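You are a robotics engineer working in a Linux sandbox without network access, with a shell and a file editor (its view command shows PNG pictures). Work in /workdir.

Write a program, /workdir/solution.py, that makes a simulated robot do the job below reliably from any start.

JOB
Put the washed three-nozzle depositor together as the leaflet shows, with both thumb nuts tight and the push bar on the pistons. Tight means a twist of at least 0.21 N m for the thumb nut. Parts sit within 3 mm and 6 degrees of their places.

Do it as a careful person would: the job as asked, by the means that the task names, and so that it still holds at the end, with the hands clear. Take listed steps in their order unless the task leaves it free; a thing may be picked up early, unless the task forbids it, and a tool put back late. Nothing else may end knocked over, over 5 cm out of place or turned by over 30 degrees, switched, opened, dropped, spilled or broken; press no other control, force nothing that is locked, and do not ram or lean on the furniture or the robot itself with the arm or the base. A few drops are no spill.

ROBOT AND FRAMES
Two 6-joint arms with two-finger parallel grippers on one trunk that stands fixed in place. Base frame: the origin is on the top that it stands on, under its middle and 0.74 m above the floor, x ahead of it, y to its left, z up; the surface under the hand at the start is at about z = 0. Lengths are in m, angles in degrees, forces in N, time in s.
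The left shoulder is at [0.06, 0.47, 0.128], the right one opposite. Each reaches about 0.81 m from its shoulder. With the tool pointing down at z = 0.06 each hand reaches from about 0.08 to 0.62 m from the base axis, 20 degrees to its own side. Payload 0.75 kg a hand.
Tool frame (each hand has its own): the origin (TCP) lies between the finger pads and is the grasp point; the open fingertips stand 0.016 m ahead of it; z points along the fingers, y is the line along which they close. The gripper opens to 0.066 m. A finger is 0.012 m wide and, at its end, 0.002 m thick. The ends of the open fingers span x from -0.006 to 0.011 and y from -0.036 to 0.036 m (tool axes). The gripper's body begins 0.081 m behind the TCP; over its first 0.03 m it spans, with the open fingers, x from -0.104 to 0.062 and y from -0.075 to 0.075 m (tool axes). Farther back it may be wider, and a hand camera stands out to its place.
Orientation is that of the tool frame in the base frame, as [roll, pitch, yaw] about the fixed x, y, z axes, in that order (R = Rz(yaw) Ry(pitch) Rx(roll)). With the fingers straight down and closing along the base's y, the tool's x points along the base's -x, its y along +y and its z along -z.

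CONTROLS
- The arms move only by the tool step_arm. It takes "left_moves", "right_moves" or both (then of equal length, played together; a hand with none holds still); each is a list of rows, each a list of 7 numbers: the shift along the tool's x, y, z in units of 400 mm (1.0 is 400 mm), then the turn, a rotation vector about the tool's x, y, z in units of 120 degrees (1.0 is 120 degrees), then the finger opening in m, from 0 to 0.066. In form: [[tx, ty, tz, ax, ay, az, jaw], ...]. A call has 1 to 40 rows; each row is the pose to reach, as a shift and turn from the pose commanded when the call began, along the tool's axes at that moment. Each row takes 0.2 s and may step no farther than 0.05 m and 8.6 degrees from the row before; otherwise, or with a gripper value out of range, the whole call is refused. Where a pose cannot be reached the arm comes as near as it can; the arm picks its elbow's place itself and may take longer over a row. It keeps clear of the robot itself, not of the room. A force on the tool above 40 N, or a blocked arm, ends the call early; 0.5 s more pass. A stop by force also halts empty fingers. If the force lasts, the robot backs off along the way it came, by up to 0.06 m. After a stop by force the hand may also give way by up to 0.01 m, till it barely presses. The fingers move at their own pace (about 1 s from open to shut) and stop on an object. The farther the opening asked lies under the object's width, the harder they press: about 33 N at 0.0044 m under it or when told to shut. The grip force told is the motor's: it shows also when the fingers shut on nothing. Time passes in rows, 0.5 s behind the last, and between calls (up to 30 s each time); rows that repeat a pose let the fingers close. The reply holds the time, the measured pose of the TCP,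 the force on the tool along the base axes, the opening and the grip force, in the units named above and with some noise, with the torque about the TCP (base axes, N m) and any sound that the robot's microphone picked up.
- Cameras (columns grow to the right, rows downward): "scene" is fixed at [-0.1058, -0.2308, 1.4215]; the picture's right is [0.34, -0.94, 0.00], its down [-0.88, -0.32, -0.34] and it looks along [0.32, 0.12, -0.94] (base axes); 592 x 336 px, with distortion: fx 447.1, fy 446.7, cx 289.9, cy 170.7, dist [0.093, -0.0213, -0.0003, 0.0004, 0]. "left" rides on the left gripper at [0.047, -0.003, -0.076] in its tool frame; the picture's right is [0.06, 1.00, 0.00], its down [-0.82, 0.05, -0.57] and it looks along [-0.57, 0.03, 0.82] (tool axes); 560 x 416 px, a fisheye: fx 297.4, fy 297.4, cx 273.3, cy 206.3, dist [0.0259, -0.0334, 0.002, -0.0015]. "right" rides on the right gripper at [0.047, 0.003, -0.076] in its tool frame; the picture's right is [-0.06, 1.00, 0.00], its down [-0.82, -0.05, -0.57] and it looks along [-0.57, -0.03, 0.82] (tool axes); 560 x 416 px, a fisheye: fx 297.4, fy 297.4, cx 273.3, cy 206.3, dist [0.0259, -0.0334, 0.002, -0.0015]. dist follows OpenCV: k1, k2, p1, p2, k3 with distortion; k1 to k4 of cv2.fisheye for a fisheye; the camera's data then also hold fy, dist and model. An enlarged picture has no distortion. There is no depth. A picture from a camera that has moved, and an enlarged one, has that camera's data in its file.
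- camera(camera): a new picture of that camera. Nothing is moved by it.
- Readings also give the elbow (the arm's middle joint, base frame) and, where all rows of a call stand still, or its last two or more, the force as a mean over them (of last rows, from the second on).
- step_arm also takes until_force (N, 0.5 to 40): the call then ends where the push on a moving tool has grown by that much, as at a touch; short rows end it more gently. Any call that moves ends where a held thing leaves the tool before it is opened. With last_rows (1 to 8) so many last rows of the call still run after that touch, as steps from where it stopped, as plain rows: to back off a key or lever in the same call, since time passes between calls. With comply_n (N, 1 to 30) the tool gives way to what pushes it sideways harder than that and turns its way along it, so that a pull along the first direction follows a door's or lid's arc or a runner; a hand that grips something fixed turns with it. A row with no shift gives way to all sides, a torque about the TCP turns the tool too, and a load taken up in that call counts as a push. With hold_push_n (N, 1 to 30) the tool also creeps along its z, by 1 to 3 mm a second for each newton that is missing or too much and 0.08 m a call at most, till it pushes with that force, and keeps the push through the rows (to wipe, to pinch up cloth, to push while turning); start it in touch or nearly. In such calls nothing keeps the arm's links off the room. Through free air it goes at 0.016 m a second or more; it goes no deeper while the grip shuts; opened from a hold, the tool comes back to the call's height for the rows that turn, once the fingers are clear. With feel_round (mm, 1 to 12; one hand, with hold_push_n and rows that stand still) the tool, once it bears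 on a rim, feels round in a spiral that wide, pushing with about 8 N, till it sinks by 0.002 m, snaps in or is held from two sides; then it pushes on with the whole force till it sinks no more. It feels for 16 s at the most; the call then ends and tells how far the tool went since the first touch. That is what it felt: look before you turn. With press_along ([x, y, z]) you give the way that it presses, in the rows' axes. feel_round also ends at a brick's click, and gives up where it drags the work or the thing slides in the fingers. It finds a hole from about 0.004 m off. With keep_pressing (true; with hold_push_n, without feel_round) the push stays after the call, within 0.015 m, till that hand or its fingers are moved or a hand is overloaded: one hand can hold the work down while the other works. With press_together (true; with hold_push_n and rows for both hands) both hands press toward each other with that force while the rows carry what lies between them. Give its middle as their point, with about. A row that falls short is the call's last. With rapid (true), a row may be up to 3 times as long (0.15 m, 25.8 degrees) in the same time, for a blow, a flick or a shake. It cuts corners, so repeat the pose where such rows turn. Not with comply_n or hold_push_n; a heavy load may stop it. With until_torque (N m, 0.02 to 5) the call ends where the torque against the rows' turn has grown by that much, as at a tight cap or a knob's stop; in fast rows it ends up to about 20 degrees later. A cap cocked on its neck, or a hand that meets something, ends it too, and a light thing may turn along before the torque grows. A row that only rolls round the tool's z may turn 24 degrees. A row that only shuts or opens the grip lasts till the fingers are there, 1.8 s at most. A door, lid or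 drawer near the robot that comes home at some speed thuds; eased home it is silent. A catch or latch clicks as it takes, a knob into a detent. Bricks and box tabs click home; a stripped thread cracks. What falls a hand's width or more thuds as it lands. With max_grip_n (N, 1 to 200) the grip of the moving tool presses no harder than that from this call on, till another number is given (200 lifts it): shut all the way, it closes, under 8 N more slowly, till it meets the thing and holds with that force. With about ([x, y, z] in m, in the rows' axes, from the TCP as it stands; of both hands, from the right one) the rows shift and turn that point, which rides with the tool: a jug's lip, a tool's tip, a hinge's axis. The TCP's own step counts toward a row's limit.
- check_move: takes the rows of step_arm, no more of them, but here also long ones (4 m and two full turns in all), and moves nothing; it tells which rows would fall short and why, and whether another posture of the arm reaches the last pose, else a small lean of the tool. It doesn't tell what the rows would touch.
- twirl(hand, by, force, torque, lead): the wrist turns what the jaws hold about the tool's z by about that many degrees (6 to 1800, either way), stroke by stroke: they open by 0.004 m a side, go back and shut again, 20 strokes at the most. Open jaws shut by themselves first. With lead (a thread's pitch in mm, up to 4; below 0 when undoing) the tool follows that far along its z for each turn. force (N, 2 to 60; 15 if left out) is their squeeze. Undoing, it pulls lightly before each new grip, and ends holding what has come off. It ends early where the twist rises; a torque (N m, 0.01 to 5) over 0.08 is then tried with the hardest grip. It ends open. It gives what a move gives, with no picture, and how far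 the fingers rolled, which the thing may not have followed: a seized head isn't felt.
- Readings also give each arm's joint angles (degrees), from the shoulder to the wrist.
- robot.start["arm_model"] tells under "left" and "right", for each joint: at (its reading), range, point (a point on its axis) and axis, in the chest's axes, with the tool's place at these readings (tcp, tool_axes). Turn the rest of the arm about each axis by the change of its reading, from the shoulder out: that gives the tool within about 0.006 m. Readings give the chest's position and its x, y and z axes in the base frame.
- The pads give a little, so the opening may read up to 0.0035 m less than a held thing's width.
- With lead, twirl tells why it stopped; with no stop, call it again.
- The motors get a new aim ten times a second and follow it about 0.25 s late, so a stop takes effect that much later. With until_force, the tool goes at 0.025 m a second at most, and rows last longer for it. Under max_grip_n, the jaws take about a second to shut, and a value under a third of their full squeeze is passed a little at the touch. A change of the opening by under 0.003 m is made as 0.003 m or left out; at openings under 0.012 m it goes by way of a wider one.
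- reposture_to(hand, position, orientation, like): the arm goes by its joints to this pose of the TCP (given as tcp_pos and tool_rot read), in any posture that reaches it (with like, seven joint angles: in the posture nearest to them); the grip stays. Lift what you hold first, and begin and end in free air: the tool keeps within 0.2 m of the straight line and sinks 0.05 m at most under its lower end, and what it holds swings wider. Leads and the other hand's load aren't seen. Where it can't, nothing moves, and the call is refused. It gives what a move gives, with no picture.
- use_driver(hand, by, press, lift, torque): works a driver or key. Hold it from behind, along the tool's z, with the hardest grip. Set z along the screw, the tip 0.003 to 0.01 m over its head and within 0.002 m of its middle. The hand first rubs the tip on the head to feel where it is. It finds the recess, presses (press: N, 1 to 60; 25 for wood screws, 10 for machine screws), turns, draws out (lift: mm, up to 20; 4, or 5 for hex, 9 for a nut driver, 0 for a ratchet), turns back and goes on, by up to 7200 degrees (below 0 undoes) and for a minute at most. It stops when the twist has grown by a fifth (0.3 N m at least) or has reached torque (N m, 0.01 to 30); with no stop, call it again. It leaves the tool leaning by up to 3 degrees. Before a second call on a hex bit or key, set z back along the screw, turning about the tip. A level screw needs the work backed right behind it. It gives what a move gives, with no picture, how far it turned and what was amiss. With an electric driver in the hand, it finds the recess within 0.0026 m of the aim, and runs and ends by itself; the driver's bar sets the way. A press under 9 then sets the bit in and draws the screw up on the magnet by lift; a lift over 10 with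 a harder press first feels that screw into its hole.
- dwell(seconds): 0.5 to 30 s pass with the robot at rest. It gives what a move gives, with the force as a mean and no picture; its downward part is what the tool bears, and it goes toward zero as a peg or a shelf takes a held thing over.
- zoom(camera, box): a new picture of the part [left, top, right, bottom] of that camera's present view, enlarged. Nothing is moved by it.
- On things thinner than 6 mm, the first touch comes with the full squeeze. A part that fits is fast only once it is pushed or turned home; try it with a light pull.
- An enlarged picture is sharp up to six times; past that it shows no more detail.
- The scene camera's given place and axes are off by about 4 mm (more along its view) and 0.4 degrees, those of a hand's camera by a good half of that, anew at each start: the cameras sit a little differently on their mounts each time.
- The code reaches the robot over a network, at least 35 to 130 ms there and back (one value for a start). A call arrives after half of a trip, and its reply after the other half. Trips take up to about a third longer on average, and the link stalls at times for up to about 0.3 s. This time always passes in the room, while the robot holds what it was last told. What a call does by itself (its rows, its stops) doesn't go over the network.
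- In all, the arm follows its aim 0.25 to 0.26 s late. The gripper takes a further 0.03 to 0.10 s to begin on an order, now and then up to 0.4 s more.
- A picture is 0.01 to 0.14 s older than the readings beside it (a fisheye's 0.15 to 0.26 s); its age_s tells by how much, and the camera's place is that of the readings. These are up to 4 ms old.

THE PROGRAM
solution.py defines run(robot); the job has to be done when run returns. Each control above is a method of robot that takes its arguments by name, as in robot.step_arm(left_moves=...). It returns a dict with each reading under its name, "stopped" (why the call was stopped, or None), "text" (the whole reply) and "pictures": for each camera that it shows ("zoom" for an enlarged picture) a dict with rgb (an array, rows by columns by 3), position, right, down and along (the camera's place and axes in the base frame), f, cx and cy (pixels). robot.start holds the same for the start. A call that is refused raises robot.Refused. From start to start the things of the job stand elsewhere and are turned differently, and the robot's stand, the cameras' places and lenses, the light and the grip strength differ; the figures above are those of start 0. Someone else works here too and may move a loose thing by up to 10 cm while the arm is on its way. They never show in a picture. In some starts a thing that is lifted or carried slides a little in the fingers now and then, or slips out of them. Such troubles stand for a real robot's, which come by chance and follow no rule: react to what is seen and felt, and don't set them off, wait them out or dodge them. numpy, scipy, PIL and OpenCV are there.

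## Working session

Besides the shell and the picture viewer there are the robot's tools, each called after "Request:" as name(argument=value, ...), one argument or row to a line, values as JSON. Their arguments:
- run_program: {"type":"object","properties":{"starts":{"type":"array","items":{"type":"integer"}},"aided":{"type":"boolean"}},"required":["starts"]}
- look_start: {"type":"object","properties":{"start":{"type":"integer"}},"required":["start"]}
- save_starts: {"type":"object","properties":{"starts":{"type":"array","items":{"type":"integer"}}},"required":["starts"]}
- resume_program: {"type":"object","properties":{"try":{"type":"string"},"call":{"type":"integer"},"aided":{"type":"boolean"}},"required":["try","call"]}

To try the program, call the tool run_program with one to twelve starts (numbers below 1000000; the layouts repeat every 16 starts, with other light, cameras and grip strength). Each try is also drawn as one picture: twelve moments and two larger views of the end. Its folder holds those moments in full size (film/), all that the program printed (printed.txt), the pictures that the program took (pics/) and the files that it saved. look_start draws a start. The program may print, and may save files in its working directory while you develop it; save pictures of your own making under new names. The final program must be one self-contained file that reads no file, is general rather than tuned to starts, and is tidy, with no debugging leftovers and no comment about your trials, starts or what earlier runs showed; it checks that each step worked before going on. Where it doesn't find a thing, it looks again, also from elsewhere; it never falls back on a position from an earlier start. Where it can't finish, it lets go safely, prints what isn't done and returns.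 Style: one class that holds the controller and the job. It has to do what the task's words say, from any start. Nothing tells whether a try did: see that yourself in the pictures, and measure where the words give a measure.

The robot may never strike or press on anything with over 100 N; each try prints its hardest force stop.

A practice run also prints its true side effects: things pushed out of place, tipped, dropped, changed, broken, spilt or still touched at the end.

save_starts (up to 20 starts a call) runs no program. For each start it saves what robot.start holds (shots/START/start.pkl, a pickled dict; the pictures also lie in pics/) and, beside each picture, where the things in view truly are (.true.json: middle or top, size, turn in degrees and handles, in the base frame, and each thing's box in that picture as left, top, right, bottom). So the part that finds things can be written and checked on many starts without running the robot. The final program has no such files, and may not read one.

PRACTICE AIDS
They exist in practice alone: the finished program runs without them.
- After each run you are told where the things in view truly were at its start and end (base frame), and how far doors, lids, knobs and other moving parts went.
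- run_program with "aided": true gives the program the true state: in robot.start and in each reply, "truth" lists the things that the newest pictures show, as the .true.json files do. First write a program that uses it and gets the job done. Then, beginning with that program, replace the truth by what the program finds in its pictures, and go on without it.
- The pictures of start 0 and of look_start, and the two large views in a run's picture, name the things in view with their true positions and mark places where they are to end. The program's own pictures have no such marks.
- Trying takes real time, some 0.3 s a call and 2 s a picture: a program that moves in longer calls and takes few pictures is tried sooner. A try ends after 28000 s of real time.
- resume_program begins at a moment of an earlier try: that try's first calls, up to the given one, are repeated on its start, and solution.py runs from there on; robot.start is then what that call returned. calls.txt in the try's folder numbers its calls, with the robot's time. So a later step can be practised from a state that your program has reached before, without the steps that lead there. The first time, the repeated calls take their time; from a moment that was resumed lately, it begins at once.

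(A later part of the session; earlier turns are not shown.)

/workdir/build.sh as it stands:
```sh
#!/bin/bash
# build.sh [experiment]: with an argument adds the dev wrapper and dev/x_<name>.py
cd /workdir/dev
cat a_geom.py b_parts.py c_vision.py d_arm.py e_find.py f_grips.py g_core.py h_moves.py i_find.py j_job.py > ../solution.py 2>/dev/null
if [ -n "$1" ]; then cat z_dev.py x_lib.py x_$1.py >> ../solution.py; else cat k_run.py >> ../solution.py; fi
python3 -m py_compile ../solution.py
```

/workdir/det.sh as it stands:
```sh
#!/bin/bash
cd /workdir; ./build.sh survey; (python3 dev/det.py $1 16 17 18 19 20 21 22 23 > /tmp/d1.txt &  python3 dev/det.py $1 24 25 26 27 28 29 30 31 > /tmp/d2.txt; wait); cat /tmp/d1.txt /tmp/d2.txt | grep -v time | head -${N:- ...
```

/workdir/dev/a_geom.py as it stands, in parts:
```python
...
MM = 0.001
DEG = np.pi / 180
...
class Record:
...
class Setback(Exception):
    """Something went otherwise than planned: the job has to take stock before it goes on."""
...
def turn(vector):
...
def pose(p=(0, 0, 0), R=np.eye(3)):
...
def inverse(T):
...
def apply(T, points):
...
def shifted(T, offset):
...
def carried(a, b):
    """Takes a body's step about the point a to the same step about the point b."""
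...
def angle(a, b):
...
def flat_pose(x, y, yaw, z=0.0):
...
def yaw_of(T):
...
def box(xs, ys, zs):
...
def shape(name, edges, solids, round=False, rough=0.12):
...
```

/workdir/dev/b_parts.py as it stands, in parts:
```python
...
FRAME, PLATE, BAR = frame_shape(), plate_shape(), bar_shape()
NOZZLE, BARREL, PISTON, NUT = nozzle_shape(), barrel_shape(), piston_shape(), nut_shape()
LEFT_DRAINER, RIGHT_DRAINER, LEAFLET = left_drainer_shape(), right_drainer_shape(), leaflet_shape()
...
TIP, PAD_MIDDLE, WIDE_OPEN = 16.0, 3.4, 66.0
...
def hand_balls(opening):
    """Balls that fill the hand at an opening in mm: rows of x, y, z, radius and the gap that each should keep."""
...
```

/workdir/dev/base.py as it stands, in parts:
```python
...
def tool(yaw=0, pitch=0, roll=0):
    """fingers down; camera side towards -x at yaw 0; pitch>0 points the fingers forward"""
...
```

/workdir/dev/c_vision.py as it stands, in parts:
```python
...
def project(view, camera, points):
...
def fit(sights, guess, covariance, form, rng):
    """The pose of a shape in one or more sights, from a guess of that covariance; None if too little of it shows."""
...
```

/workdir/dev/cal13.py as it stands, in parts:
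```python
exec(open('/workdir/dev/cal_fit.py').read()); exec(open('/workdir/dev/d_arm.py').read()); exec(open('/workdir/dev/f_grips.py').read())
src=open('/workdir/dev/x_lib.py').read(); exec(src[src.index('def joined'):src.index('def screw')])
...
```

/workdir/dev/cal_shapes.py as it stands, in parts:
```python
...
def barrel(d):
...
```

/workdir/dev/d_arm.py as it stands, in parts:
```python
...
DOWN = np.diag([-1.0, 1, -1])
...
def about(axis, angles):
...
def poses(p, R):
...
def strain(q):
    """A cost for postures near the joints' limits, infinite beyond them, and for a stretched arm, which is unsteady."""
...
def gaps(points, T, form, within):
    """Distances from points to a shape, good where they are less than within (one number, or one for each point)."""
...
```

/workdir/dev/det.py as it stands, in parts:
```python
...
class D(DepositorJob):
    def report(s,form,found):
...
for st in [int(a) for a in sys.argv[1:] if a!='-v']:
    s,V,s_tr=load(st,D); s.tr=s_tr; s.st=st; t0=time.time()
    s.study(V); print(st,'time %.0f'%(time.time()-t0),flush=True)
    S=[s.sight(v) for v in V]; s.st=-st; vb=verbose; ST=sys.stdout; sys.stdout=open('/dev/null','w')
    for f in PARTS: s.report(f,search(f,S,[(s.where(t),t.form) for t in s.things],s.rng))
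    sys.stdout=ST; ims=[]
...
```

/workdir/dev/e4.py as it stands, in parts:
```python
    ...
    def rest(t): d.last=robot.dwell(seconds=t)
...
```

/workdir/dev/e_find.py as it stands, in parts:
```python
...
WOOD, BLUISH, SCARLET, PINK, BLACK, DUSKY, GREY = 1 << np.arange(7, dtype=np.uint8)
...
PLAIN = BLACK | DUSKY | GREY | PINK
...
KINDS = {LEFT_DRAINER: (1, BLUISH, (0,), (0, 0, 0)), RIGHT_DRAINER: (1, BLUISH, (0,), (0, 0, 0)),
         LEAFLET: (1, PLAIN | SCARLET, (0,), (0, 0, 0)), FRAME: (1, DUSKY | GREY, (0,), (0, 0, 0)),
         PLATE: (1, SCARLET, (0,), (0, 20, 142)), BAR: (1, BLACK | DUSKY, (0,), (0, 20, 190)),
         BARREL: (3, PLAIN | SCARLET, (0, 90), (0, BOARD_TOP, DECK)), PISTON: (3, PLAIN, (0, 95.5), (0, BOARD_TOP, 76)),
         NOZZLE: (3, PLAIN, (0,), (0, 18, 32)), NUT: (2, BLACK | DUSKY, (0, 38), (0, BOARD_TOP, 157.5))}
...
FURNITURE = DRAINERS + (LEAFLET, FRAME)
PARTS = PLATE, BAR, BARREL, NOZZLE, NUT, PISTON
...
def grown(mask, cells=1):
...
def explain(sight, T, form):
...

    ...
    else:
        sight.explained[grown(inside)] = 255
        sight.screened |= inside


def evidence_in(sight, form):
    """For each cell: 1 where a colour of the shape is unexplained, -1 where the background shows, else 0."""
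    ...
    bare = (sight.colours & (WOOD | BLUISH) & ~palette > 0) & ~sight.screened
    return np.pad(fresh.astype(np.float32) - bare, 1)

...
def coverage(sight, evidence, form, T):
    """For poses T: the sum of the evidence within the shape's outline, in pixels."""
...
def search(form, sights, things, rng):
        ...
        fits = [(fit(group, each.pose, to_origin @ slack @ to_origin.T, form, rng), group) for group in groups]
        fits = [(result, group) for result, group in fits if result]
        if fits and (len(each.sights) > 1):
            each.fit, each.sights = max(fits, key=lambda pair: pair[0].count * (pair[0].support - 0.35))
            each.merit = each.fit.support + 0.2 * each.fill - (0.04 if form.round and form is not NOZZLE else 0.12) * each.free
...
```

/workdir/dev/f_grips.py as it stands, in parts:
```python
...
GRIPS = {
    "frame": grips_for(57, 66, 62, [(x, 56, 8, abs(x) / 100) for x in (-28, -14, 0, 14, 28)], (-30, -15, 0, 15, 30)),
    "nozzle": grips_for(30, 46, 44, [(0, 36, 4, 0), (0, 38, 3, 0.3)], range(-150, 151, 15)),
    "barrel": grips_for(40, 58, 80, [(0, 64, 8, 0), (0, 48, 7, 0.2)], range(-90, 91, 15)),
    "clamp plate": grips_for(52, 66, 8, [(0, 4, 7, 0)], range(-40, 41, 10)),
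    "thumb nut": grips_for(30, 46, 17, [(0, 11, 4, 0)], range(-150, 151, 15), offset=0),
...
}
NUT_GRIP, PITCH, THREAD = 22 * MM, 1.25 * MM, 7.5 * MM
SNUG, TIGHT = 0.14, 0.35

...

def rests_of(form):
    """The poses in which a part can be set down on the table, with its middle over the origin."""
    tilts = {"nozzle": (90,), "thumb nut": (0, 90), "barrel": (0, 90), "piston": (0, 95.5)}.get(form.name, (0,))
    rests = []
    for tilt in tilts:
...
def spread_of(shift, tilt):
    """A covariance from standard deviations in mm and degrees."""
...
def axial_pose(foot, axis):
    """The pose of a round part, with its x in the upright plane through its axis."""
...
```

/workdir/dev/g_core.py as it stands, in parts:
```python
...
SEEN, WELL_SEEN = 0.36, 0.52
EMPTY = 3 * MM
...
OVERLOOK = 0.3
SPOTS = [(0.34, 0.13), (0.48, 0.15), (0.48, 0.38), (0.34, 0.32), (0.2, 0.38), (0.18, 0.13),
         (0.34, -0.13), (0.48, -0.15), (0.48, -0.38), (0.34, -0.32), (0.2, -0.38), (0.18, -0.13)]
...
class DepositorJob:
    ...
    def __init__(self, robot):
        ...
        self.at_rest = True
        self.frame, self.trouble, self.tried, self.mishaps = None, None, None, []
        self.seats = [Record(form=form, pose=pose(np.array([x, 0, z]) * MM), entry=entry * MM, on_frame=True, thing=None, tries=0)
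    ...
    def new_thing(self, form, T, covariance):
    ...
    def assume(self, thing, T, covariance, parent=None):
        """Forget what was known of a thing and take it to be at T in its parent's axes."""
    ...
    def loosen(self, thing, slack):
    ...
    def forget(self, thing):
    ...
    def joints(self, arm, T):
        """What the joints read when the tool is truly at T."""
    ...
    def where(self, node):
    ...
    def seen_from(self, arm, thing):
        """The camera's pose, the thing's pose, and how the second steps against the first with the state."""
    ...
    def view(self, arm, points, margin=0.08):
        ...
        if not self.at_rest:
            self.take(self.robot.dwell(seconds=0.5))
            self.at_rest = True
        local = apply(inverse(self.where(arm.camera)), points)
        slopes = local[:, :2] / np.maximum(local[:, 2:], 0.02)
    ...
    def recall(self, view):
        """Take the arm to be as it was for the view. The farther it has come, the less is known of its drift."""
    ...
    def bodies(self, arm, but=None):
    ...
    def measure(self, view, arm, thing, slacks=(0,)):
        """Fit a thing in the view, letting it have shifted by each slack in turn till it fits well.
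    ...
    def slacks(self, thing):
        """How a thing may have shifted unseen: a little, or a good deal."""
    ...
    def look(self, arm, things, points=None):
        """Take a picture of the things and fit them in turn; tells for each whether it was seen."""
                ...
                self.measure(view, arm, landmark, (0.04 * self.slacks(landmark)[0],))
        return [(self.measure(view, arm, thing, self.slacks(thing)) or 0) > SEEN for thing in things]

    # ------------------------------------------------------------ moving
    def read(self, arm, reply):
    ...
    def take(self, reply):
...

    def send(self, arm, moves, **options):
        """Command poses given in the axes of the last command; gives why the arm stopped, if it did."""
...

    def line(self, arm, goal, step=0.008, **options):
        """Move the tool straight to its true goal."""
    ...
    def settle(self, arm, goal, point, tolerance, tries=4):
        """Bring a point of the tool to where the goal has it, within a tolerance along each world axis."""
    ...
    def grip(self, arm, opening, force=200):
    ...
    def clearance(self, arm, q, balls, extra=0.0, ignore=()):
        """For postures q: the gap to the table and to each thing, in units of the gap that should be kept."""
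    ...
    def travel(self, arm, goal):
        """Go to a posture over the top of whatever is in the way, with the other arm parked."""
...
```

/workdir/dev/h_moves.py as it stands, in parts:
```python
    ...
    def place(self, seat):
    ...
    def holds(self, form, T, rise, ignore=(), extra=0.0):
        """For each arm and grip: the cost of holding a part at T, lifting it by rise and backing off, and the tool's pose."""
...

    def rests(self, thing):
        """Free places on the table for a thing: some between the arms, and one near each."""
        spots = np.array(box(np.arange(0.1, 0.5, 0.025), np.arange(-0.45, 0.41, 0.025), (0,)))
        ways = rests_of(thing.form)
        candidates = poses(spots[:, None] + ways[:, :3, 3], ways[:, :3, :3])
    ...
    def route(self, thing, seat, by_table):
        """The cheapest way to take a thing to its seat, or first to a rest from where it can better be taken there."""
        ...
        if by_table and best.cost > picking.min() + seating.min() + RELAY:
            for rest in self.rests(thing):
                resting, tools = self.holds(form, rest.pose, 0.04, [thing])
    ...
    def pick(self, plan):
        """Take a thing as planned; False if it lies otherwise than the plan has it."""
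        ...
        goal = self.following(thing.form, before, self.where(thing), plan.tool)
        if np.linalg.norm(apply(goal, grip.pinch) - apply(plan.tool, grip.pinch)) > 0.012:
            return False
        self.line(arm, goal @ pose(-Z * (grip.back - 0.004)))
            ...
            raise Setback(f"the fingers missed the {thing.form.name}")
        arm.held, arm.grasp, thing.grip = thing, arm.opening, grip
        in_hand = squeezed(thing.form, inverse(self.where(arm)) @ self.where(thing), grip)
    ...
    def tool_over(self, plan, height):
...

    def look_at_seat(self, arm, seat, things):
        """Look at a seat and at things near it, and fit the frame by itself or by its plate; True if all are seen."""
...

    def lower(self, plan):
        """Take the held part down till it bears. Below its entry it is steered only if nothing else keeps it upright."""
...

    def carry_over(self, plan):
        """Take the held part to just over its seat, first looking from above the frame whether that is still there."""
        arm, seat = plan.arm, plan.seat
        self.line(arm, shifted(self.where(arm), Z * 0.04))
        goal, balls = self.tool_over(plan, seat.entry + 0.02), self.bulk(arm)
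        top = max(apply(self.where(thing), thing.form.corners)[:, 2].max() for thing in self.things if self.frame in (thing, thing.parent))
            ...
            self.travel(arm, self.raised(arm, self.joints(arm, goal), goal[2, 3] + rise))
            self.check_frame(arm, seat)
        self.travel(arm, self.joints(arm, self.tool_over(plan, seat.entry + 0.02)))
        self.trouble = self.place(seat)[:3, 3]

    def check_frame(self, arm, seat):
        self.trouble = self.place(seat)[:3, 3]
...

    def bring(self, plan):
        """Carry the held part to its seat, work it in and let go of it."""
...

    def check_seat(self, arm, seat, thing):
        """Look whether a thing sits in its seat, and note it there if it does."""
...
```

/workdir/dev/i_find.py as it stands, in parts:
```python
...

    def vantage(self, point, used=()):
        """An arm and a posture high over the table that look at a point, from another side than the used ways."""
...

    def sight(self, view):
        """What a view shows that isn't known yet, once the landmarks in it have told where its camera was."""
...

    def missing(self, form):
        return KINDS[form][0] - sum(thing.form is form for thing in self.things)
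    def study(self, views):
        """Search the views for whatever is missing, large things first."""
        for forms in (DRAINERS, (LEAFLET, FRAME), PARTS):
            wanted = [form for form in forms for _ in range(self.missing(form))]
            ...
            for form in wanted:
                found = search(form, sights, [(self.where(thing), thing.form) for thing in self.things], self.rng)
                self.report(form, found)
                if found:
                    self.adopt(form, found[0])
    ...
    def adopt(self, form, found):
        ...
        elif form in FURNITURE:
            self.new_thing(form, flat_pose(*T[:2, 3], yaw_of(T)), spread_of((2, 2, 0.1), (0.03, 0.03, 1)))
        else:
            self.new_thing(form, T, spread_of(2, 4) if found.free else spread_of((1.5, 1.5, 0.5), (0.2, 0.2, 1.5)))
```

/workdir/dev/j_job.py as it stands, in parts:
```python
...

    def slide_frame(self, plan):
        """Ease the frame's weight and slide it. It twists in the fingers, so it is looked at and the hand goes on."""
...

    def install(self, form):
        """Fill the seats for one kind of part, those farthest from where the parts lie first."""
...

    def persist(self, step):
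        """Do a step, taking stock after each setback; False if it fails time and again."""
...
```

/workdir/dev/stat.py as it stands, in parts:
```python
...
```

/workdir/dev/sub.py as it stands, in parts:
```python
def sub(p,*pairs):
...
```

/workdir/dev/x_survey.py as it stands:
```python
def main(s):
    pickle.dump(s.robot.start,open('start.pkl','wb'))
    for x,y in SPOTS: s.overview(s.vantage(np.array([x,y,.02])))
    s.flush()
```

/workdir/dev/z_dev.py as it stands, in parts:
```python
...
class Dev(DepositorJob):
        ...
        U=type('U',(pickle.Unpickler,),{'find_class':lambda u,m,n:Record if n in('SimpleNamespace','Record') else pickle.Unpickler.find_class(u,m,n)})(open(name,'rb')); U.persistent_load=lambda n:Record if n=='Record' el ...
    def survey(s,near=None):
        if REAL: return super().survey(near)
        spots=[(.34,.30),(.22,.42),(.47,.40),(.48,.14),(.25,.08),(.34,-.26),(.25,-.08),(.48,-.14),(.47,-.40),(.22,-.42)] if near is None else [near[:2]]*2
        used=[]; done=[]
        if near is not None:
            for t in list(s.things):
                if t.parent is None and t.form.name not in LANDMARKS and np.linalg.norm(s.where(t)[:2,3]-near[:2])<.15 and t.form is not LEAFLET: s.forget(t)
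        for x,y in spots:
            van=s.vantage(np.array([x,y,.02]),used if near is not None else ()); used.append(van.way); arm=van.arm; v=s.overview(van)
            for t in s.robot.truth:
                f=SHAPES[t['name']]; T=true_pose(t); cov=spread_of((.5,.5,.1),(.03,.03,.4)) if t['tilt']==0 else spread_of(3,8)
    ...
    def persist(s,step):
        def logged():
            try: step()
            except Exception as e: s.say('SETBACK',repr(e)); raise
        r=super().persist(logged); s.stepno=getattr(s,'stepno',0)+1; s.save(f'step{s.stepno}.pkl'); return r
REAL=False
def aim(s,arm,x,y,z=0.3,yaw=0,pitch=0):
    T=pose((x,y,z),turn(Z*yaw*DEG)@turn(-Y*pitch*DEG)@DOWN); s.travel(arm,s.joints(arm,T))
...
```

```bash
cd /workdir; cp -r dev /tmp/dev_ctx6_backup; cat > /tmp/e1.py <<'EOF'
exec(open('/workdir/dev/sub.py').read())
sub('e_find.py',
"""        fits = [(result, group) for result, group in fits if result]
        if fits and (len(each.sights) > 1):
""","""        fits = [(result, group) for result, group in fits if result and result.support > 0.27]
        if fits and len(each.sights) > 1 and each.fill > 0.42:
""")
sub('i_find.py',
("    def vantage(","    def sight("),
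'''    def stand_over(self, point):
        """Have a free hand look down at a point, from another side than of late; gives its arm, or None if neither can."""
        point = np.clip(point, (0.16, -0.42, 0), (0.5, 0.42, 0.15))
        used = [way for spot, way in self.looks[-30:] if np.linalg.norm((spot - point)[:2]) < 0.05]
        tilt, heading, roll = np.radians(box((2, 15, 30, 42), range(0, 360, 30), range(0, 360, 30))).T
        R = about(Z, heading) @ about(Y, -tilt) @ about(Z, roll - heading) @ DOWN
        tools = poses(point + R[..., 2] * (OVERLOOK - point[2]) / R[:, 2:, 2] - R[..., 0] * 0.047, R)
        cost = 1.5 * tilt ** 2 + 0.3 * np.sin(roll) ** 2 + sum(2 * np.exp(-((R[..., 2] - way) ** 2).sum(axis=1) / 0.12) for way in used)
        best = Record(cost=np.inf, arm=None)
        for arm in [arm for arm in self.arms if not arm.held]:
            q = self.joints(arm, tools)
            total = cost + 0.3 * strain(q) + 0.1 * np.abs(q - arm.q).sum(axis=1) + 0.3 * arm.parked
            few = np.argsort(total)[:100]
            total = total[few] + np.where(self.clearance(arm, q[few], hand_balls(WIDE_OPEN), 0.02).min(axis=1) < 1, np.inf, 0)
            if total.min() < best.cost:
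                k = few[total.argmin()]
                best = Record(cost=total.min(), arm=arm, q=q[k], way=R[k, :, 2])
        if best.arm:
            self.looks.append((point, best.way))
            best.arm.jaw = WIDE_OPEN * MM
            self.travel(best.arm, best.q)
        return best.arm

    def overview(self, arm):
        """A picture of all that the fingers don't hide."""
        return self.view(arm, apply(self.where(arm.camera), 0.3 * np.array(box((-0.72, 0.72), (-1.5, -0.06), (1,)))), 0)

''',
"""                found = search(form, sights, [(self.where(thing), thing.form) for thing in self.things], self.rng)
                self.report(form, found)
""","""                found = search(form, sights, self.scene(), self.rng)
""",
"""    def missing(self, form):""",
"""    def scene(self):
        return [(self.where(thing), thing.form) for thing in self.things]

    def missing(self, form):""",
"""            self.new_thing(form, flat_pose(*T[:2, 3], yaw_of(T)), spread_of((2, 2, 0.1), (0.03, 0.03, 1)))
""","""            thing = self.new_thing(form, flat_pose(*T[:2, 3], yaw_of(T)), spread_of((2, 2, 0.1), (0.03, 0.03, 1)))
            self.frame = thing if form is FRAME else self.frame
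""")
open('/workdir/dev/i_find.py','a').write('''
    def review(self, views, thing):
        """If a large thing doesn't show where it was, search for it nearby."""
        supports = []
        for view in views:
            self.recall(view)
            supports.append(self.measure(view, view.arm, thing, self.slacks(thing)))
        if not any(supports) or max(filter(None, supports)) > SEEN:
            return
        self.things.remove(thing)
        found = search(thing.form, [self.sight(view) for view in views], self.scene(), self.rng)
        self.things.append(thing)
        if found and found[0].fit.support > SEEN and np.linalg.norm((found[0].fit.pose - thing.pose)[:2, 3]) < 0.15:
            T = found[0].fit.pose
            turned_round = thing.form is FRAME and T[:3, 0] @ thing.pose[:3, 0] < 0
            self.assume(thing, flat_pose(*T[:2, 3], yaw_of(T) + np.pi * turned_round), spread_of((3, 3, 0.1), (0.03, 0.03, 1.5)))

    def survey(self, near=None):
        """Look round afresh near a point, and over the whole table while that leaves something missing."""
        views = []
        for spots in [[near[:2]] * 3] * (near is not None) + [SPOTS] * 2 if near is not None else [SPOTS] * 3:
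            views += [self.overview(arm) for arm in (self.stand_over((x, y, 0.02)) for x, y in spots) if arm]
            for thing in [thing for thing in self.things if thing.form in PARTS and thing.parent is None]:
                if np.linalg.norm(self.where(thing)[:2, 3] - spots, axis=1).min() < 0.15:
                    self.forget(thing)
            for thing in [thing for thing in self.things if thing.form in FURNITURE]:
                self.review(views, thing)
            self.study(views)
            self.rest()
            if not any(map(self.missing, KINDS)):
                return
        if not self.frame:
            raise Setback("the frame can't be found")

    def find_tilt(self, view, arm, nut):
        """A nut's outline is much the same at any tilt, so it is tried at many."""
        camera, T, _ = self.seen_from(arm, nut)
        sights, middle = [Record(view=view, camera=camera, bodies=self.bodies(arm, nut))], apply(T, Z * NUT_MIDDLE)
        guesses = [T] + [pose(middle, turn(Z * heading) @ turn(Y * tilt * DEG)) @ pose(-Z * NUT_MIDDLE)
                         for tilt, count in ((0, 1), (25, 6), (50, 9), (80, 12), (115, 9), (150, 5), (180, 1))
                         for heading in np.arange(count) * 2 * np.pi / count]
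        best = Record(support=0, pose=T)
        for guess in guesses:
            to_origin = carried(middle, guess[:3, 3])
            found = fit(sights, guess, to_origin @ spread_of(2.5, 8) @ to_origin.T, NUT, self.rng)
            if found and found.support > best.support:
                best = found
        if best.support > WELL_SEEN:
            self.assume(nut, axial_pose(best.pose[:3, 3], best.pose[:3, 2]), spread_of(1, 1.5))
''')
sub('i_find.py',
"""        for spots in [[near[:2]] * 3] * (near is not None) + [SPOTS] * 2 if near is not None else [SPOTS] * 3:
""","""        for spots in [SPOTS if near is None else [near[:2]] * 3, SPOTS, SPOTS]:
""")
sub('f_grips.py',
"NUT_GRIP, PITCH, THREAD = 22 * MM, 1.25 * MM, 7.5 * MM\n",
"RESTING_TILTS = {NOZZLE: (90,), BARREL: (0, 90), PLATE: (0,), NUT: (0, 90), PISTON: (0, 95.5), BAR: (0,)}\nNUT_MIDDLE, NUT_GRIP, PITCH, THREAD = 11 * MM, 22 * MM, 1.25 * MM, 7.5 * MM\n",
("def rests_of(form):","    rests = []"),
'''def rests_of(form, tilts):
    """The poses in which a part is set down on the table at these tilts, with its middle over the origin."""
''')
sub('g_core.py',
"self.frame, self.trouble, self.tried, self.mishaps = None, None, None, []",
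"self.frame, self.trouble, self.tried, self.mishaps, self.looks = None, None, None, [], []",
"""            self.take(self.robot.dwell(seconds=0.5))
            self.at_rest = True
""","""            self.rest()
""",
"""    def send(self, arm, moves""",
"""    def rest(self, seconds=0.5):
        self.take(self.robot.dwell(seconds=seconds))
        self.at_rest = True

    def send(self, arm, moves""",
"""        return [(self.measure(view, arm, thing, self.slacks(thing)) or 0) > SEEN for thing in things]
""","""        for nut in [thing for thing in things if thing.form is NUT and thing.parent is None]:
            self.find_tilt(view, arm, nut)
        return [(self.measure(view, arm, thing, self.slacks(thing)) or 0) > SEEN for thing in things]
""")
sub('h_moves.py',
"    def rests(self, thing):","    def rests(self, thing, tilts):",
"ways = rests_of(thing.form)","ways = rests_of(thing.form, tilts)",
"for rest in self.rests(thing):","for rest in self.rests(thing, RESTING_TILTS[form]):",
"""        if np.linalg.norm(apply(goal, grip.pinch) - apply(plan.tool, grip.pinch)) > 0.012:
""","""        if np.linalg.norm(apply(goal, grip.pinch) - apply(plan.tool, grip.pinch)) > 0.012 or angle(goal[:3, 2], plan.tool[:3, 2]) > 9 * DEG:
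""",
"arm.held, arm.grasp, thing.grip = thing, arm.opening, grip",
"arm.held, arm.grasp, thing.grip, thing.stance = thing, arm.opening, grip, plan.stance",
("    def look_at_seat(","    def lower("),
'''    def seat_round(self, thing, margin):
        """The empty seat that a part is in, up to a margin over its entry, if there is one."""
        for seat in self.seats:
            x, y, z = apply(inverse(self.place(seat)), self.where(thing)[:3, 3])
            if seat.form is thing.form and not seat.thing and np.hypot(x, y) < 0.015 and -0.01 < z < seat.entry + margin:
                return seat
        return None

    def look_at_seat(self, arm, seat, things=()):
        """Look at a seat, fit the frame by itself or by its plate, and tell whether these things near it are seen."""
        self.trouble = self.place(seat)[:3, 3]
        points = [apply(self.where(thing), thing.form.corners) for thing in things]
        points.append(self.place(seat)[:3, 3] + box((-0.04, 0.04), (-0.04, 0.04), (seat.entry,)))
        marks = [self.frame] + [each.thing for each in self.seats if each.form is PLATE and each.thing] if seat.on_frame else []
        seen = self.look(arm, [*marks, *things], np.vstack(points))
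        if marks and not any(seen[:len(marks)]):
            raise Setback("the frame doesn't show where it was")
        return all(seen[len(marks):])

    def line_up(self, plan):
        """Bring the held part just over its entry, by looking at both."""
        arm, thing, entry = plan.arm, plan.thing, plan.seat.entry
        for height in (entry + 0.007, entry + 0.004):
            if not self.look_at_seat(arm, plan.seat, [thing]) or angle(self.tool_over(plan, 0)[:3, 2], plan.end[:3, 2]) > 25 * DEG:
                raise Setback(f"the {thing.form.name} isn't held as it was taken")
            self.settle(arm, self.tool_over(plan, height), thing.pose[:3, 3], np.array([1, 1, 2.5]) * MM)

''',
"""        self.line(arm, shifted(self.where(arm), Z * 0.04))
        goal, balls""","""        self.lift(arm)
        goal, balls""",
"""    def carry_over(self, plan):""",
'''    def lift(self, arm):
        """Raise the held part clear of what it stood on or in."""
        seat = self.seat_round(arm.held, 0)
        sunk = self.place(seat)[2, 3] + seat.entry - self.where(arm.held)[2, 3] if seat else 0
        self.line(arm, shifted(self.where(arm), Z * max(0.04, sunk + 0.02)))

    def carry_over(self, plan):''',
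"""            self.check_frame(arm, seat)
        self.travel""","""            self.look_at_seat(arm, seat)
        self.travel""",
("    def check_frame(","    def bring("),"")
s=open('/workdir/dev/h_moves.py').read()
s=s[:s.index("    def check_seat(")]+'''    def check_seat(self, seat, thing, arm=None):
        """Look whether a part sits well in its seat, and note it there if so. One that shows from no side is forgotten."""
        form, seat.thing = thing.form, None
        home = shifted(seat.pose, Z * THREAD * (form is NUT))
        slack = spread_of((3, 3, 1.5) if form is BAR else (0.5, 0.5, 1.5), 1.5 if form in (PISTON, BAR) else 0.7)
        for widening, arm in zip((1, 1, 9), (arm, None, None)):
            self.assume(thing, home, widening * slack, self.frame)
            self.loosen(self.frame, self.slacks(self.frame)[0])
            arm = arm or self.stand_over(self.place(seat)[:3, 3])
            if arm and self.look_at_seat(arm, seat, [thing]):
                break
        else:
            self.forget(thing)
            raise Setback(f"the {form.name} doesn't show in its place")
        top = apply(inverse(home) @ thing.pose, Z * form.height) - Z * form.height
        if max(np.linalg.norm(top[:2]), top[2]) < min(2 + 0.5 * seat.tries, 4.5) * MM and angle(thing.pose[:3, 2], Z) < 4 * DEG:
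            seat.thing = thing
            if form not in (PISTON, BAR):
                self.assume(thing, home, spread_of((0.4, 0.4, 0.1), (0.1, 0.1, 0.3)), self.frame)
        return seat.thing is thing
'''
open('/workdir/dev/h_moves.py','w').write(s)
sub('j_job.py',
"        self.check_frame(arm, seat)\n","        self.look_at_seat(arm, seat)\n",
"""        self.take(self.robot.dwell(seconds=0.5))
        return arm.twist""","""        self.rest()
        return arm.twist""",
("    def install(","    def persist("),
'''    def next_move(self, form, empty):
        """The part to take next and its seat: first any that is on the frame, else for the seat farthest from the parts."""
        things = [thing for thing in self.things if thing.form is form and thing not in [seat.thing for seat in self.seats]]
        if not things:
            raise Setback(f"a {form.name} is missing")
        for thing in things:
            if gaps(apply(self.where(thing), form.corners), self.where(self.frame), FRAME, 0.01).min() < 0.004 or thing.parent:
                return thing, min(empty, key=lambda seat: np.linalg.norm((self.place(seat) - self.where(thing))[:2, 3]))
        side = np.sign(sum(self.where(thing)[1, 3] for thing in things))
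        seat = min(empty, key=lambda seat: side * self.place(seat)[1, 3])
        return min(things, key=lambda thing: self.route(thing, seat, False).cost), seat

    def install(self, form):
        """Fill the seats for one kind of part, and look them over once more."""
        seats = [seat for seat in self.seats if seat.form is form]
        for _ in range(20):
            empty = [seat for seat in seats if not seat.thing]
            if not empty:
                arm = self.stand_over(self.where(self.frame)[:3, 3] + Z * seats[0].pose[2, 3])
                if all(self.check_seat(seat, seat.thing, arm) for seat in seats):
                    return
                continue
            thing, seat = self.next_move(form, empty)
            if thing.parent and self.check_seat(seat, thing):
                continue
            plan = self.route(thing, seat, not thing.parent)
            if not np.isfinite(plan.cost):
                self.trouble, seat.tries = self.where(thing)[:3, 3], seat.tries + bool(thing.parent)
                raise Setback(f"a {form.name} is out of reach")
            if not self.pick(plan):
                continue
            self.bring(plan)
            if plan.seat is seat:
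                seat.tries += 1
                self.check_seat(seat, thing, plan.arm)
            elif not self.look(plan.arm, [thing])[0]:
                raise Setback(f"the {form.name} didn't stay where it was put")
        raise Setback(f"a {form.name} won't sit right")

    def recover(self):
        """Let things come to rest, free the hands and look round again."""
        self.rest(2)
        for arm in self.arms:
            arm.grasp = arm.opening
            if arm.held and (arm.held is self.frame or arm.opening < EMPTY or self.seat_round(arm.held, -2 * MM)):
                self.trouble = self.where(arm.held)[:3, 3]
                self.let_go(arm)
            elif arm.held:
                self.lift(arm)
                self.survey(self.trouble)
                self.put_aside(arm)
            elif arm.jaw == 0:
                self.leave_nut(arm)
        for thing in self.things:
            if thing.parent is None and (seat := self.seat_round(thing, 0.03)):
                self.assume(thing, seat.pose, spread_of(1, 1), self.frame)
        self.survey(self.trouble)

    def put_aside(self, arm):
        """Set the held part down on the table, if need be at the tilt that it was taken at."""
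        thing, index = arm.held, self.arms.index(arm)
        k = GRIPS[thing.form.name].index(thing.grip)
        for tilts in (RESTING_TILTS[thing.form], (round(angle(thing.stance[:3, 2], Z) / DEG),)):
            options = [(self.holds(thing.form, rest.pose, 0.04, [thing]), rest) for rest in self.rests(thing, tilts)]
            (cost, tools), rest = min(options, key=lambda option: option[0][0][index, k] + 2 * option[1].cost)
            if np.isfinite(cost[index, k]):
                plan = Record(arm=arm, thing=thing, seat=rest, end=tools[index, k])
                self.travel(arm, self.joints(arm, self.tool_over(plan, 0.04)))
                self.lower(plan)
                break
        self.trouble = self.where(thing)[:3, 3]
        self.let_go(arm)

''')
sub('z_dev.py',
("    def survey(s,near=None):","    def line("),
'''    def survey(s,near=None):
        s.say('SURVEY',None if near is None else near*1e3); s.seen_truth={}
        super().survey(near); s.say('surveyed; missing',[f.name for f in KINDS if s.missing(f)])
    def overview(s,arm):
        v=super().overview(arm); s.seen_truth.update({(t['name'],tuple(np.round(t['centre'],2))):t for t in s.robot.truth or []}); return v
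    def adopt(s,form,c):
        super().adopt(form,c); t=s.things[-1]; T=s.where(t); m=apply(T,Z*form.height/2)
        ts=[x for x in s.seen_truth.values() if SHAPES.get(x['name']) is form]; x=min(ts,key=lambda x:np.linalg.norm(m-x['centre']),default=None)
        log('  found %s %s tilt %.0f sup %.2f fill %.2f'%(form.name,np.round(m*1e3).astype(int),angle(T[:3,2],Z)/DEG,c.fit.support,c.fill),x and '| off %.0f tilt %.0f'%(np.linalg.norm(m-x['centre'])*1e3,x['tilt']))
''',
("    def check_seat(","    def slide_frame("),
'''    def check_seat(s,seat,t,arm=None):
        try: return super().check_seat(seat,t,arm)
        finally: s.say('SEAT',seat.thing is t,s.versus(t))
''',
"""        def logged():
            try: step()
            except Exception as e: s.say('SETBACK',repr(e)); raise
""","""        def logged():
            try: step()
            except Exception as e: s.say('SETBACK',repr(e)); s.save(f'sb{s.robot.n}.pkl'); raise
""",
"REAL=False\n","",
"    def slide_frame(","""    def recover(s):
        try: super().recover()
        except Exception as e: s.say('SETBACK in recover',repr(e)); raise
    def slide_frame(""")
open('/workdir/dev/x_survey.py','w').write("""def main(s):
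    pickle.dump(s.robot.start,open('start.pkl','wb')); s.seen_truth={}
    for x,y in SPOTS: s.overview(s.stand_over(np.array([x,y,.02])))
    s.flush()
""")
sub('det.py',"STAT=[]\n","""STAT=[]
plain_search=search
def search(form,*a):
    found=plain_search(form,*a); s.report(form,found); return found
""","    for f in PARTS: s.report(f,search(f,S,[(s.where(t),t.form) for t in s.things],s.rng))","    for f in PARTS: search(f,S,s.scene(),s.rng)")
EOF
python3 /tmp/e1.py && grep -n "check_frame\|vantage\|report" dev/[a-k]_*.py; ./det.sh; python3 dev/stat.py | tail -12
```

```text
16 barrel NONE
27 barrel drainer BAD e[19 27 -6] tilt 7/0 flat sup 0.71 fill 0.88 area 331154 n1 merit 0.86 [357. 336.  18.]
27 nozzle BAD e[-1  1  0] tilt 6/0 free sup 0.51 fill 0.84 area 8204 n5 merit 0.56 [327. 245.  40.]
         ok  e[ 1 -1  0] tilt 0/0 flat sup 0.38 fill 0.82 area 8238 n5 merit 0.55
28 barrel NONE
16 time 13 17 time 14 18 time 14 19 time 13 20 time 13 21 time 14 22 time 13 23 time 13 barrel 
  chosen 19:0.46(0.36,0.53) 29:0.47(0.36,0.55) 28:0.50(0.38,0.60) 19:0.50(0.38,0.61) 
  extra  
nozzle 
  chosen 27:0.56(0.51,0.84F) 27:0.67(0.50,0.86) 17:0.68(0.50,0.94) 19:0.68(0.51,0.89) 
  extra  17:0.40(0.39,0.68F) 18:0.36(0.40,0.42F) 21:0.29(0.32,0.45F) 28:0.24(0.27,0.45F)
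thumb nut 
  chosen 20:0.60(0.43,0.87) 29:0.63(0.46,0.87) 29:0.63(0.46,0.87) 31:0.68(0.49,0.92) 
  extra  21:0.36(0.31,0.48F)
piston 
  chosen 27:0.43(0.34,0.65F) 18:0.45(0.33,0.60) 28:0.46(0.34,0.63) 16:0.48(0.35,0.67) 
  extra  
```

```bash
cd /workdir; cat dev/stat.py; cat > /tmp/t.py <<'EOF'
exec(open('/workdir/dev/offd.py').read())
for st in (16,28):
    s,V,tr=load(st)
    cs=colour_search
    def colour_search(form,sights,things,rng):
        r=cs(form,sights,things,rng)
        if form is BARREL:
            print('--',st)
            for e in r[:10]:
                slack=spread_of(3, 10) if e.free else spread_of((3, 3, 0.5), (0.2, 0.2, 4)); to=carried(apply(e.pose,Z*.04),e.pose[:3,3])
                f=fit(e.sights[:5],e.pose,to@slack@to.T,form,np.random.default_rng(1))
                if e.fill>.3: print(np.round(apply(e.pose,Z*.04)*1e3),'tilt %.0f'%(angle(e.pose[:3,2],Z)/DEG),e.free,'fill %.2f'%e.fill,len(e.sights),f and '%.2f'%f.support)
        return r
    s.study(V); colour_search=cs
    print([(np.round(np.array(t['centre'])*1e3),t['tilt']) for t in tr if 'depositor barrel'==t['name']])
EOF
python3 /tmp/t.py
```

```text
import pickle,numpy as np
R=[r for st in range(16,32) for r in pickle.load(open(f'/tmp/stat{st}.pkl','rb'))]
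for n in dict.fromkeys(r[0] for r in R):
    f=lambda L:' '.join(f'{abs(r[1])}:{r[8]:.2f}({r[4]:.2f},{r[5]:.2f}{"F"*int(r[7])})' for r in L[:4])
    print(n,'\n  chosen',f(sorted([r for r in R if r[0]==n and r[1]>0 and r[2]==0],key=lambda r:r[8])),'\n  extra ',f(sorted([r for r in R if r[0]==n and r[1]<0 and r[2]==0],key=lambda r:-r[8])))
-- 16
[281. 259.  48.] tilt 0 False fill 0.61 3 0.43
[414. 313.  48.] tilt 0 False fill 0.78 5 0.49
[316. 258.  28.] tilt 90 False fill 0.35 4 0.12
[309. 261.  28.] tilt 90 False fill 0.34 4 0.12
[313. 257.  28.] tilt 90 False fill 0.33 5 0.12
[279. 255.  68.] tilt 163 True fill 0.56 3 0.24
[308. 259.  52.] tilt 82 True fill 0.38 4 0.13
[309. 258.  54.] tilt 100 True fill 0.38 4 0.13
[308. 259.  47.] tilt 93 True fill 0.38 4 0.14
[307. 257.  60.] tilt 82 True fill 0.36 4 0.15
-- 16
[281. 259.  48.] tilt 0 False fill 0.59 3 0.43
[310. 259.  28.] tilt 90 False fill 0.34 4 0.11
[313. 257.  28.] tilt 90 False fill 0.33 5 0.10
[308. 263.  28.] tilt 90 False fill 0.33 4 0.13
[299. 277.  28.] tilt 90 False fill 0.31 2 0.14
[306. 255.  66.] tilt 73 True fill 0.38 4 0.16
[308. 258.  51.] tilt 91 True fill 0.39 4 0.14
[309. 261.  48.] tilt 99 True fill 0.41 4 0.14
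[307. 260.  55.] tilt 108 True fill 0.41 4 0.15
[305. 252.  62.] tilt 100 True fill 0.36 4 0.13
-- 16
[338. 278.  28.] tilt 90 False fill 0.45 5 0.13
[336. 276.  28.] tilt 90 False fill 0.45 4 0.12
[338. 258.  28.] tilt 90 False fill 0.37 4 0.11
[418. 245.  48.] tilt 0 False fill 0.38 4 0.47
[333. 332.  28.] tilt 90 False fill 0.35 3 0.15
[336. 274.  45.] tilt 89 True fill 0.59 5 0.15
[336. 274.  44.] tilt 93 True fill 0.59 5 0.15
[338. 256.  45.] tilt 109 True fill 0.46 5 0.12
[338. 261.  50.] tilt 55 True fill 0.45 4 0.13
[333. 341.  42.] tilt 88 True fill 0.59 3 0.17
[(array([285., 257.,  48.]), 0), (array([418., 311.,  48.]), 0), (array([422., 244.,  48.]), 0)]
-- 28
[439. 281.  48.] tilt 0 False fill 0.67 6 0.38
[414. 384.  48.] tilt 0 False fill 0.74 5 0.42
[335. 285.  28.] tilt 90 False fill 0.45 4 0.14
[334. 285.  28.] tilt 90 False fill 0.45 4 0.17
[335. 350.  28.] tilt 90 False fill 0.52 4 0.17
[332. 287.  46.] tilt 90 True fill 0.61 4 0.14
[333. 287.  41.] tilt 78 True fill 0.61 4 0.16
[440. 279.  49.] tilt 177 True fill 0.66 6 0.38
[334. 349.  45.] tilt 83 True fill 0.64 4 0.15
[330. 288.  57.] tilt 84 True fill 0.49 4 0.13
-- 28
[440. 281.  48.] tilt 0 False fill 0.60 6 0.37
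[334. 289.  28.] tilt 90 False fill 0.47 4 0.13
[335. 352.  28.] tilt 90 False fill 0.55 4 0.18
[337. 352.  28.] tilt 90 False fill 0.55 4 0.16
[332. 290.  41.] tilt 97 True fill 0.62 4 0.16
[333. 292.  44.] tilt 81 True fill 0.60 4 0.15
[329. 283.  60.] tilt 79 True fill 0.48 4 0.13
[332. 279.  42.] tilt 90 True fill 0.56 4 0.14
[333. 283.  37.] tilt 100 True fill 0.56 4 0.15
-- 28
[336. 351.  28.] tilt 90 False fill 0.56 4 0.18
[335. 349.  28.] tilt 90 False fill 0.53 4 0.16
[336. 298.  28.] tilt 90 False fill 0.45 4 0.15
[336. 302.  28.] tilt 90 False fill 0.45 4 0.12
[337. 366.  28.] tilt 90 False fill 0.51 4 0.15
[331. 286.  51.] tilt 91 True fill 0.58 4 0.12
[330. 289.  54.] tilt 85 True fill 0.55 4 0.13
[333. 353.  48.] tilt 100 True fill 0.65 4 0.16
[332. 294.  38.] tilt 81 True fill 0.56 4 0.14
[333. 286.  53.] tilt 113 True fill 0.51 4 0.12
[(array([410., 380.,  48.]), 0), (array([435., 277.,  48.]), 0), (array([454., 107.,  40.]), 0)]
```

```bash
cd /workdir; cat > /tmp/e1.py <<'EOF'
exec(open('/workdir/dev/sub.py').read())
sub('e_find.py',
"""if result and result.support > 0.27]
        if fits and len(each.sights) > 1 and each.fill > 0.42:
""","""if result and result.support > max(0.27, 0.57 - each.fill / 2)]
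        if fits and len(each.sights) > 1 and each.fill > 0.3:
""")
sub('i_find.py',"(LEAFLET, FRAME), PARTS):","(LEAFLET, FRAME), PARTS, PARTS):")
sub('det.py',"s.tr=s_tr;","s.rng=np.random.default_rng(int(os.environ.get('SEED',0))); s.tr=s_tr;",
"print(st,'time %.0f'%(time.time()-t0),flush=True)","print(st,'time %.0f'%(time.time()-t0),flush=True); [print(st,'MISSING',f.name) for f in KINDS if s.missing(f)]")
EOF
python3 /tmp/e1.py; for s in 0 1 2; do echo; echo seed $s; SEED=$s ./det.sh | cut -c1-140; done
```

```text
seed 0
27 barrel drainer BAD e[19 27 -6] tilt 7/0 flat sup 0.71 fill 0.88 area 331154 n1 merit 0.86 [357. 336.  18.]
27 nozzle BAD e[-1  1  0] tilt 6/0 free sup 0.51 fill 0.84 area 8204 n5 merit 0.56 [327. 245.  40.]
         ok  e[ 1 -1  0] tilt 0/0 flat sup 0.38 fill 0.82 area 8238 n5 merit 0.55
28 barrel NONE
16 time 13 17 time 14 18 time 13 19 time 13 20 time 14 21 time 14 22 time 13 23 time 13 

seed 1
21 piston BAD e[235 390 -62] tilt 96/0 flat sup 0.62 fill 0.35 area 990 n2 merit 0.69 [594. 252.  12.]
         ok  e[0 0 0] tilt 0/0 flat sup 0.51 fill 0.65 area 5478 n5 merit 0.64
24 barrel NONE
27 barrel drainer BAD e[19 27 -6] tilt 7/0 flat sup 0.71 fill 0.88 area 330038 n1 merit 0.86 [357. 336.  18.]
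28 barrel NONE
16 time 13 17 time 14 18 time 14 19 time 13 20 time 13 21 time 14 22 time 13 23 time 13 

seed 2
24 barrel NONE
24 barrel NONE
24 MISSING barrel
27 barrel drainer BAD e[19 27 -6] tilt 7/0 flat sup 0.71 fill 0.89 area 329642 n1 merit 0.86 [357. 336.  18.]
28 barrel NONE
16 time 14 17 time 14 18 time 14 19 time 14 20 time 12 21 time 13 22 time 13 23 time 13 
```

```bash
cd /workdir; cat > /tmp/t.py <<'EOF'
exec(open('/workdir/dev/offd.py').read())
ims=[]
PAL={WOOD:(220,190,140),BLUISH:(60,120,230),SCARLET:(230,0,0),PINK:(255,150,200),BLACK:(0,0,0),DUSKY:(90,90,90),GREY:(220,220,220)}
for st in (24,28):
    s,V,tr=load(st); s.rng=np.random.default_rng(2); s.study(V)
    bs=[t for t in tr if t['name']=='depositor barrel']; print([(np.round(np.array(t['centre'])*1e3),t['tilt']) for t in bs],[np.round(apply(s.where(t),Z*.04)*1e3) for t in s.things if t.form is BARREL])
    for t in [t for t in s.things if t.form is BARREL]: s.forget(t)
    S=[s.sight(v) for v in V]
    t=min(bs,key=lambda t:t['centre'][1]) ; T=true_pose(t)
    rows=[]
    for g in S:
        e=evidence_in(g,BARREL); rows.append((coverage(g,np.pad(1+0*e[1:-1,1:-1],1),BARREL,T[None])[0],coverage(g,e,BARREL,T[None])[0],g))
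    rows.sort(key=lambda r:-r[0]); print([(int(a),int(b)) for a,b,_ in rows])
    for a,b,g in rows[:3]:
        c=np.zeros(g.colours.shape+(3,),np.uint8)
        for k,v in PAL.items(): c[g.colours==k]=v
        c=cv2.resize(c,g.view.raw.shape[1::-1],interpolation=cv2.INTER_NEAREST); x,y=project(g.view,g.camera,np.array(t['centre']))[0].astype(int).clip(130,430)
        ims+=[g.view.raw[y-130:y+130,x-130:x+130],c[y-130:y+130,x-130:x+130]]
sheet(ims,6,260)
EOF
python3 /tmp/t.py
```

```text
[(array([478., 451.,  20.]), 90), (array([408., 287.,  48.]), 0), (array([482., 234.,  43.]), 42)] [array([476., 452.,  20.]), array([407., 288.,  48.])]
[(4583, 927), (3180, 864), (1840, 554), (1246, 92), (0, 0), (0, 0), (0, 0), (0, 0), (0, 0), (0, 0), (0, 0), (0, 0)]
[(array([410., 380.,  48.]), 0), (array([435., 277.,  48.]), 0), (array([454., 107.,  40.]), 0)] [array([414., 384.,  48.]), array([440., 281.,  48.]), array([458., 112.,  39.])]
[(4301, -2395), (3273, 942), (2256, 527), (1980, 1116), (1258, 255), (573, 0), (420, -55), (200, 0), (0, 0), (0, 0), (0, 0), (0, 0)]
```

View /workdir/pics/s.png

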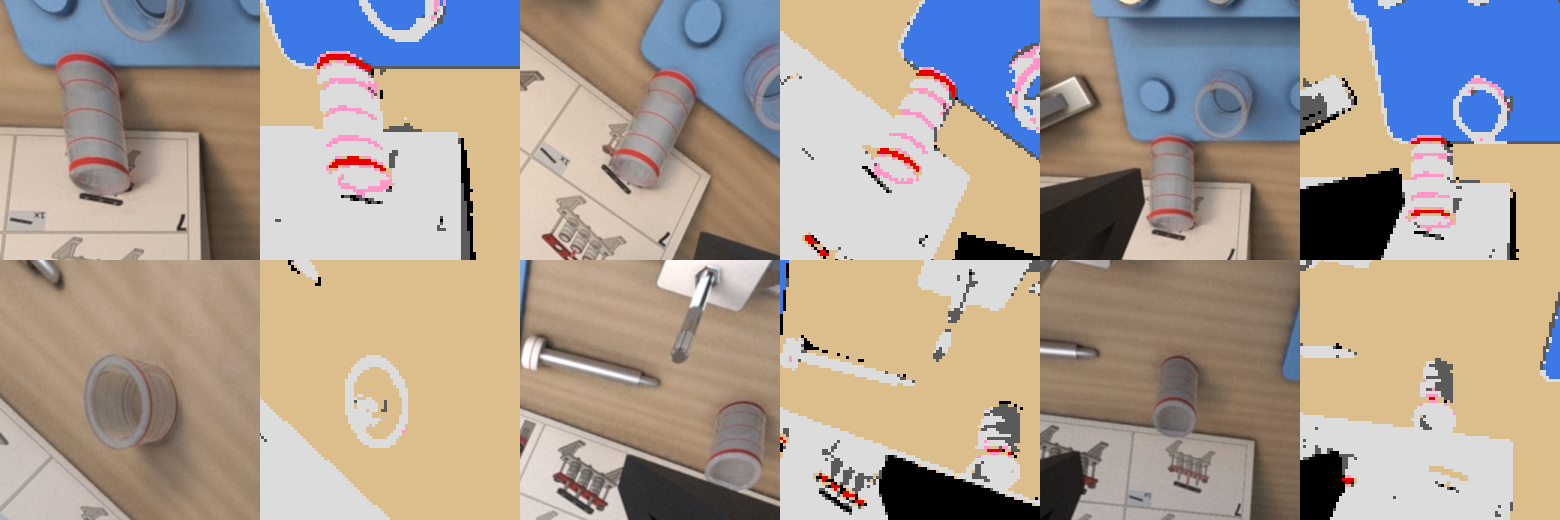

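```bash
cd /workdir; cat > /tmp/e1.py <<'EOF'
exec(open('/workdir/dev/sub.py').read())
sub('e_find.py',
"and each.fill > 0.3:","and each.fill > (0.3 if form is BARREL else 0.45):",
"""    else:
        sight.explained[grown(inside)] = 255
""","""    else:
        sight.explained[grown(inside)] |= PLAIN - PINK | WOOD | BLUISH if form is LEAFLET else 255
""",
"""-1 where the background shows, else 0.\"\"\"""","""below 0 where the background shows, as it may through a barrel.\"\"\"""",
"fresh.astype(np.float32) - bare, 1)","fresh - bare * np.float32(0.4 if form is BARREL else 1), 1)",
"(LEAFLET: (1, PLAIN | SCARLET"[1:],"LEAFLET: (1, PLAIN | SCARLET")
EOF
python3 /tmp/e1.py; for s in 2 3 4; do echo; echo seed $s; SEED=$s ./det.sh | cut -c1-140; done; python3 dev/stat.py | tail -12
```

```text
seed 2
16 barrel NONE
16 barrel NONE
16 barrel NONE
17 barrel NONE
17 barrel NONE
17 barrel NONE
17 thumb nut NONE
17 barrel NONE
17 MISSING barrel
19 barrel NONE
19 barrel NONE
19 barrel NONE
19 nozzle BAD e[  93 -598   -9] tilt 177/0 free sup 0.54 fill 0.91 area 6887 n5 merit 0.60 [ 424. -362.   31.]
19 piston NONE
19 barrel NONE
19 piston BAD e[-111  592   39] tilt 9/0 free sup 0.29 fill 0.59 area 2132 n2 merit 0.37 [334. 357. 113.]
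19 MISSING barrel
20 barrel NONE
20 barrel NONE
20 barrel NONE
20 barrel NONE
20 MISSING barrel
27 barrel drainer BAD e[19 27 -6] tilt 7/0 flat sup 0.71 fill 0.89 area 329642 n1 merit 0.86 [357. 336.  18.]
27 barrel NONE
27 barrel NONE
27 MISSING barrel
29 piston BAD e[ 4  2 -7] tilt 58/51 free sup 0.40 fill 0.56 area 2394 n4 merit 0.48 [ 508. -129.   45.]
16 time 17 17 time 18 18 time 14 19 time 16 20 time 13 21 time 14 22 time 13 23 time 14 

seed 3
16 barrel NONE
16 barrel NONE
16 barrel NONE
18 barrel NONE
18 barrel NONE
18 barrel NONE
18 barrel NONE
18 barrel NONE
18 barrel NONE
18 MISSING barrel
19 barrel NONE
20 barrel NONE
20 barrel NONE
20 barrel NONE
20 barrel NONE
20 MISSING barrel
27 barrel drainer BAD e[19 27 -6] tilt 7/0 flat sup 0.71 fill 0.88 area 329909 n1 merit 0.86 [357. 336.  18.]
27 barrel NONE
27 barrel NONE
27 MISSING barrel
29 piston BAD e[  7   4 -16] tilt 67/51 free sup 0.35 fill 0.59 area 2505 n4 merit 0.42 [ 511. -127.   36.]
16 time 17 17 time 15 18 time 17 19 time 15 20 time 15 21 time 14 22 time 14 23 time 14 

seed 4
16 barrel NONE
16 barrel NONE
16 barrel NONE
16 piston BAD e[-2 70 59] tilt 11/95 free sup 0.28 fill 0.58 area 3370 n3 merit 0.36 [ 377. -389.   70.]
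16 barrel NONE
16 MISSING barrel
18 barrel NONE
18 barrel NONE
18 barrel NONE
18 piston BAD e[-165  332   -5] tilt 168/0 free sup 0.32 fill 0.95 area 4252 n4 merit 0.47 [267. 199.  69.]
         ok  e[4 0 0] tilt 93/95 free sup 0.35 fill 0.59 area 5215 n4 merit 0.42
20 barrel NONE
20 barrel NONE
20 barrel NONE
20 barrel NONE
20 MISSING barrel
22 barrel NONE
22 barrel NONE
27 barrel drainer BAD e[19 27 -6] tilt 7/0 flat sup 0.71 fill 0.88 area 330457 n1 merit 0.86 [357. 336.  18.]
27 barrel NONE
27 barrel NONE
27 MISSING barrel
29 barrel NONE
16 time 18 17 time 14 18 time 17 19 time 14 20 time 16 21 time 14 22 time 15 23 time 14 
nozzle 
  chosen 27:0.57(0.41,0.82) 27:0.66(0.49,0.88) 17:0.67(0.48,0.94) 19:0.67(0.49,0.89) 
  extra  18:0.50(0.46,0.78F) 20:0.38(0.33,0.84F) 17:0.35(0.35,0.64F) 27:0.31(0.27,0.81F)
thumb nut 
  chosen 29:0.59(0.43,0.82) 29:0.63(0.46,0.87) 20:0.65(0.47,0.87) 31:0.67(0.48,0.93) 
  extra  21:0.48(0.41,0.54F)
piston 
  chosen 16:0.36(0.28,0.58F) 27:0.43(0.34,0.66F) 28:0.47(0.40,0.54F) 18:0.47(0.32,0.95F) 
  extra  23:0.45(0.33,0.61) 18:0.43(0.31,0.60) 25:0.41(0.28,0.83F)
barrel 
  chosen 19:0.51(0.36,0.77) 28:0.53(0.41,0.59) 29:0.53(0.38,0.77) 19:0.53(0.37,0.80) 
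  extra  16:0.59(0.47,0.61)
```

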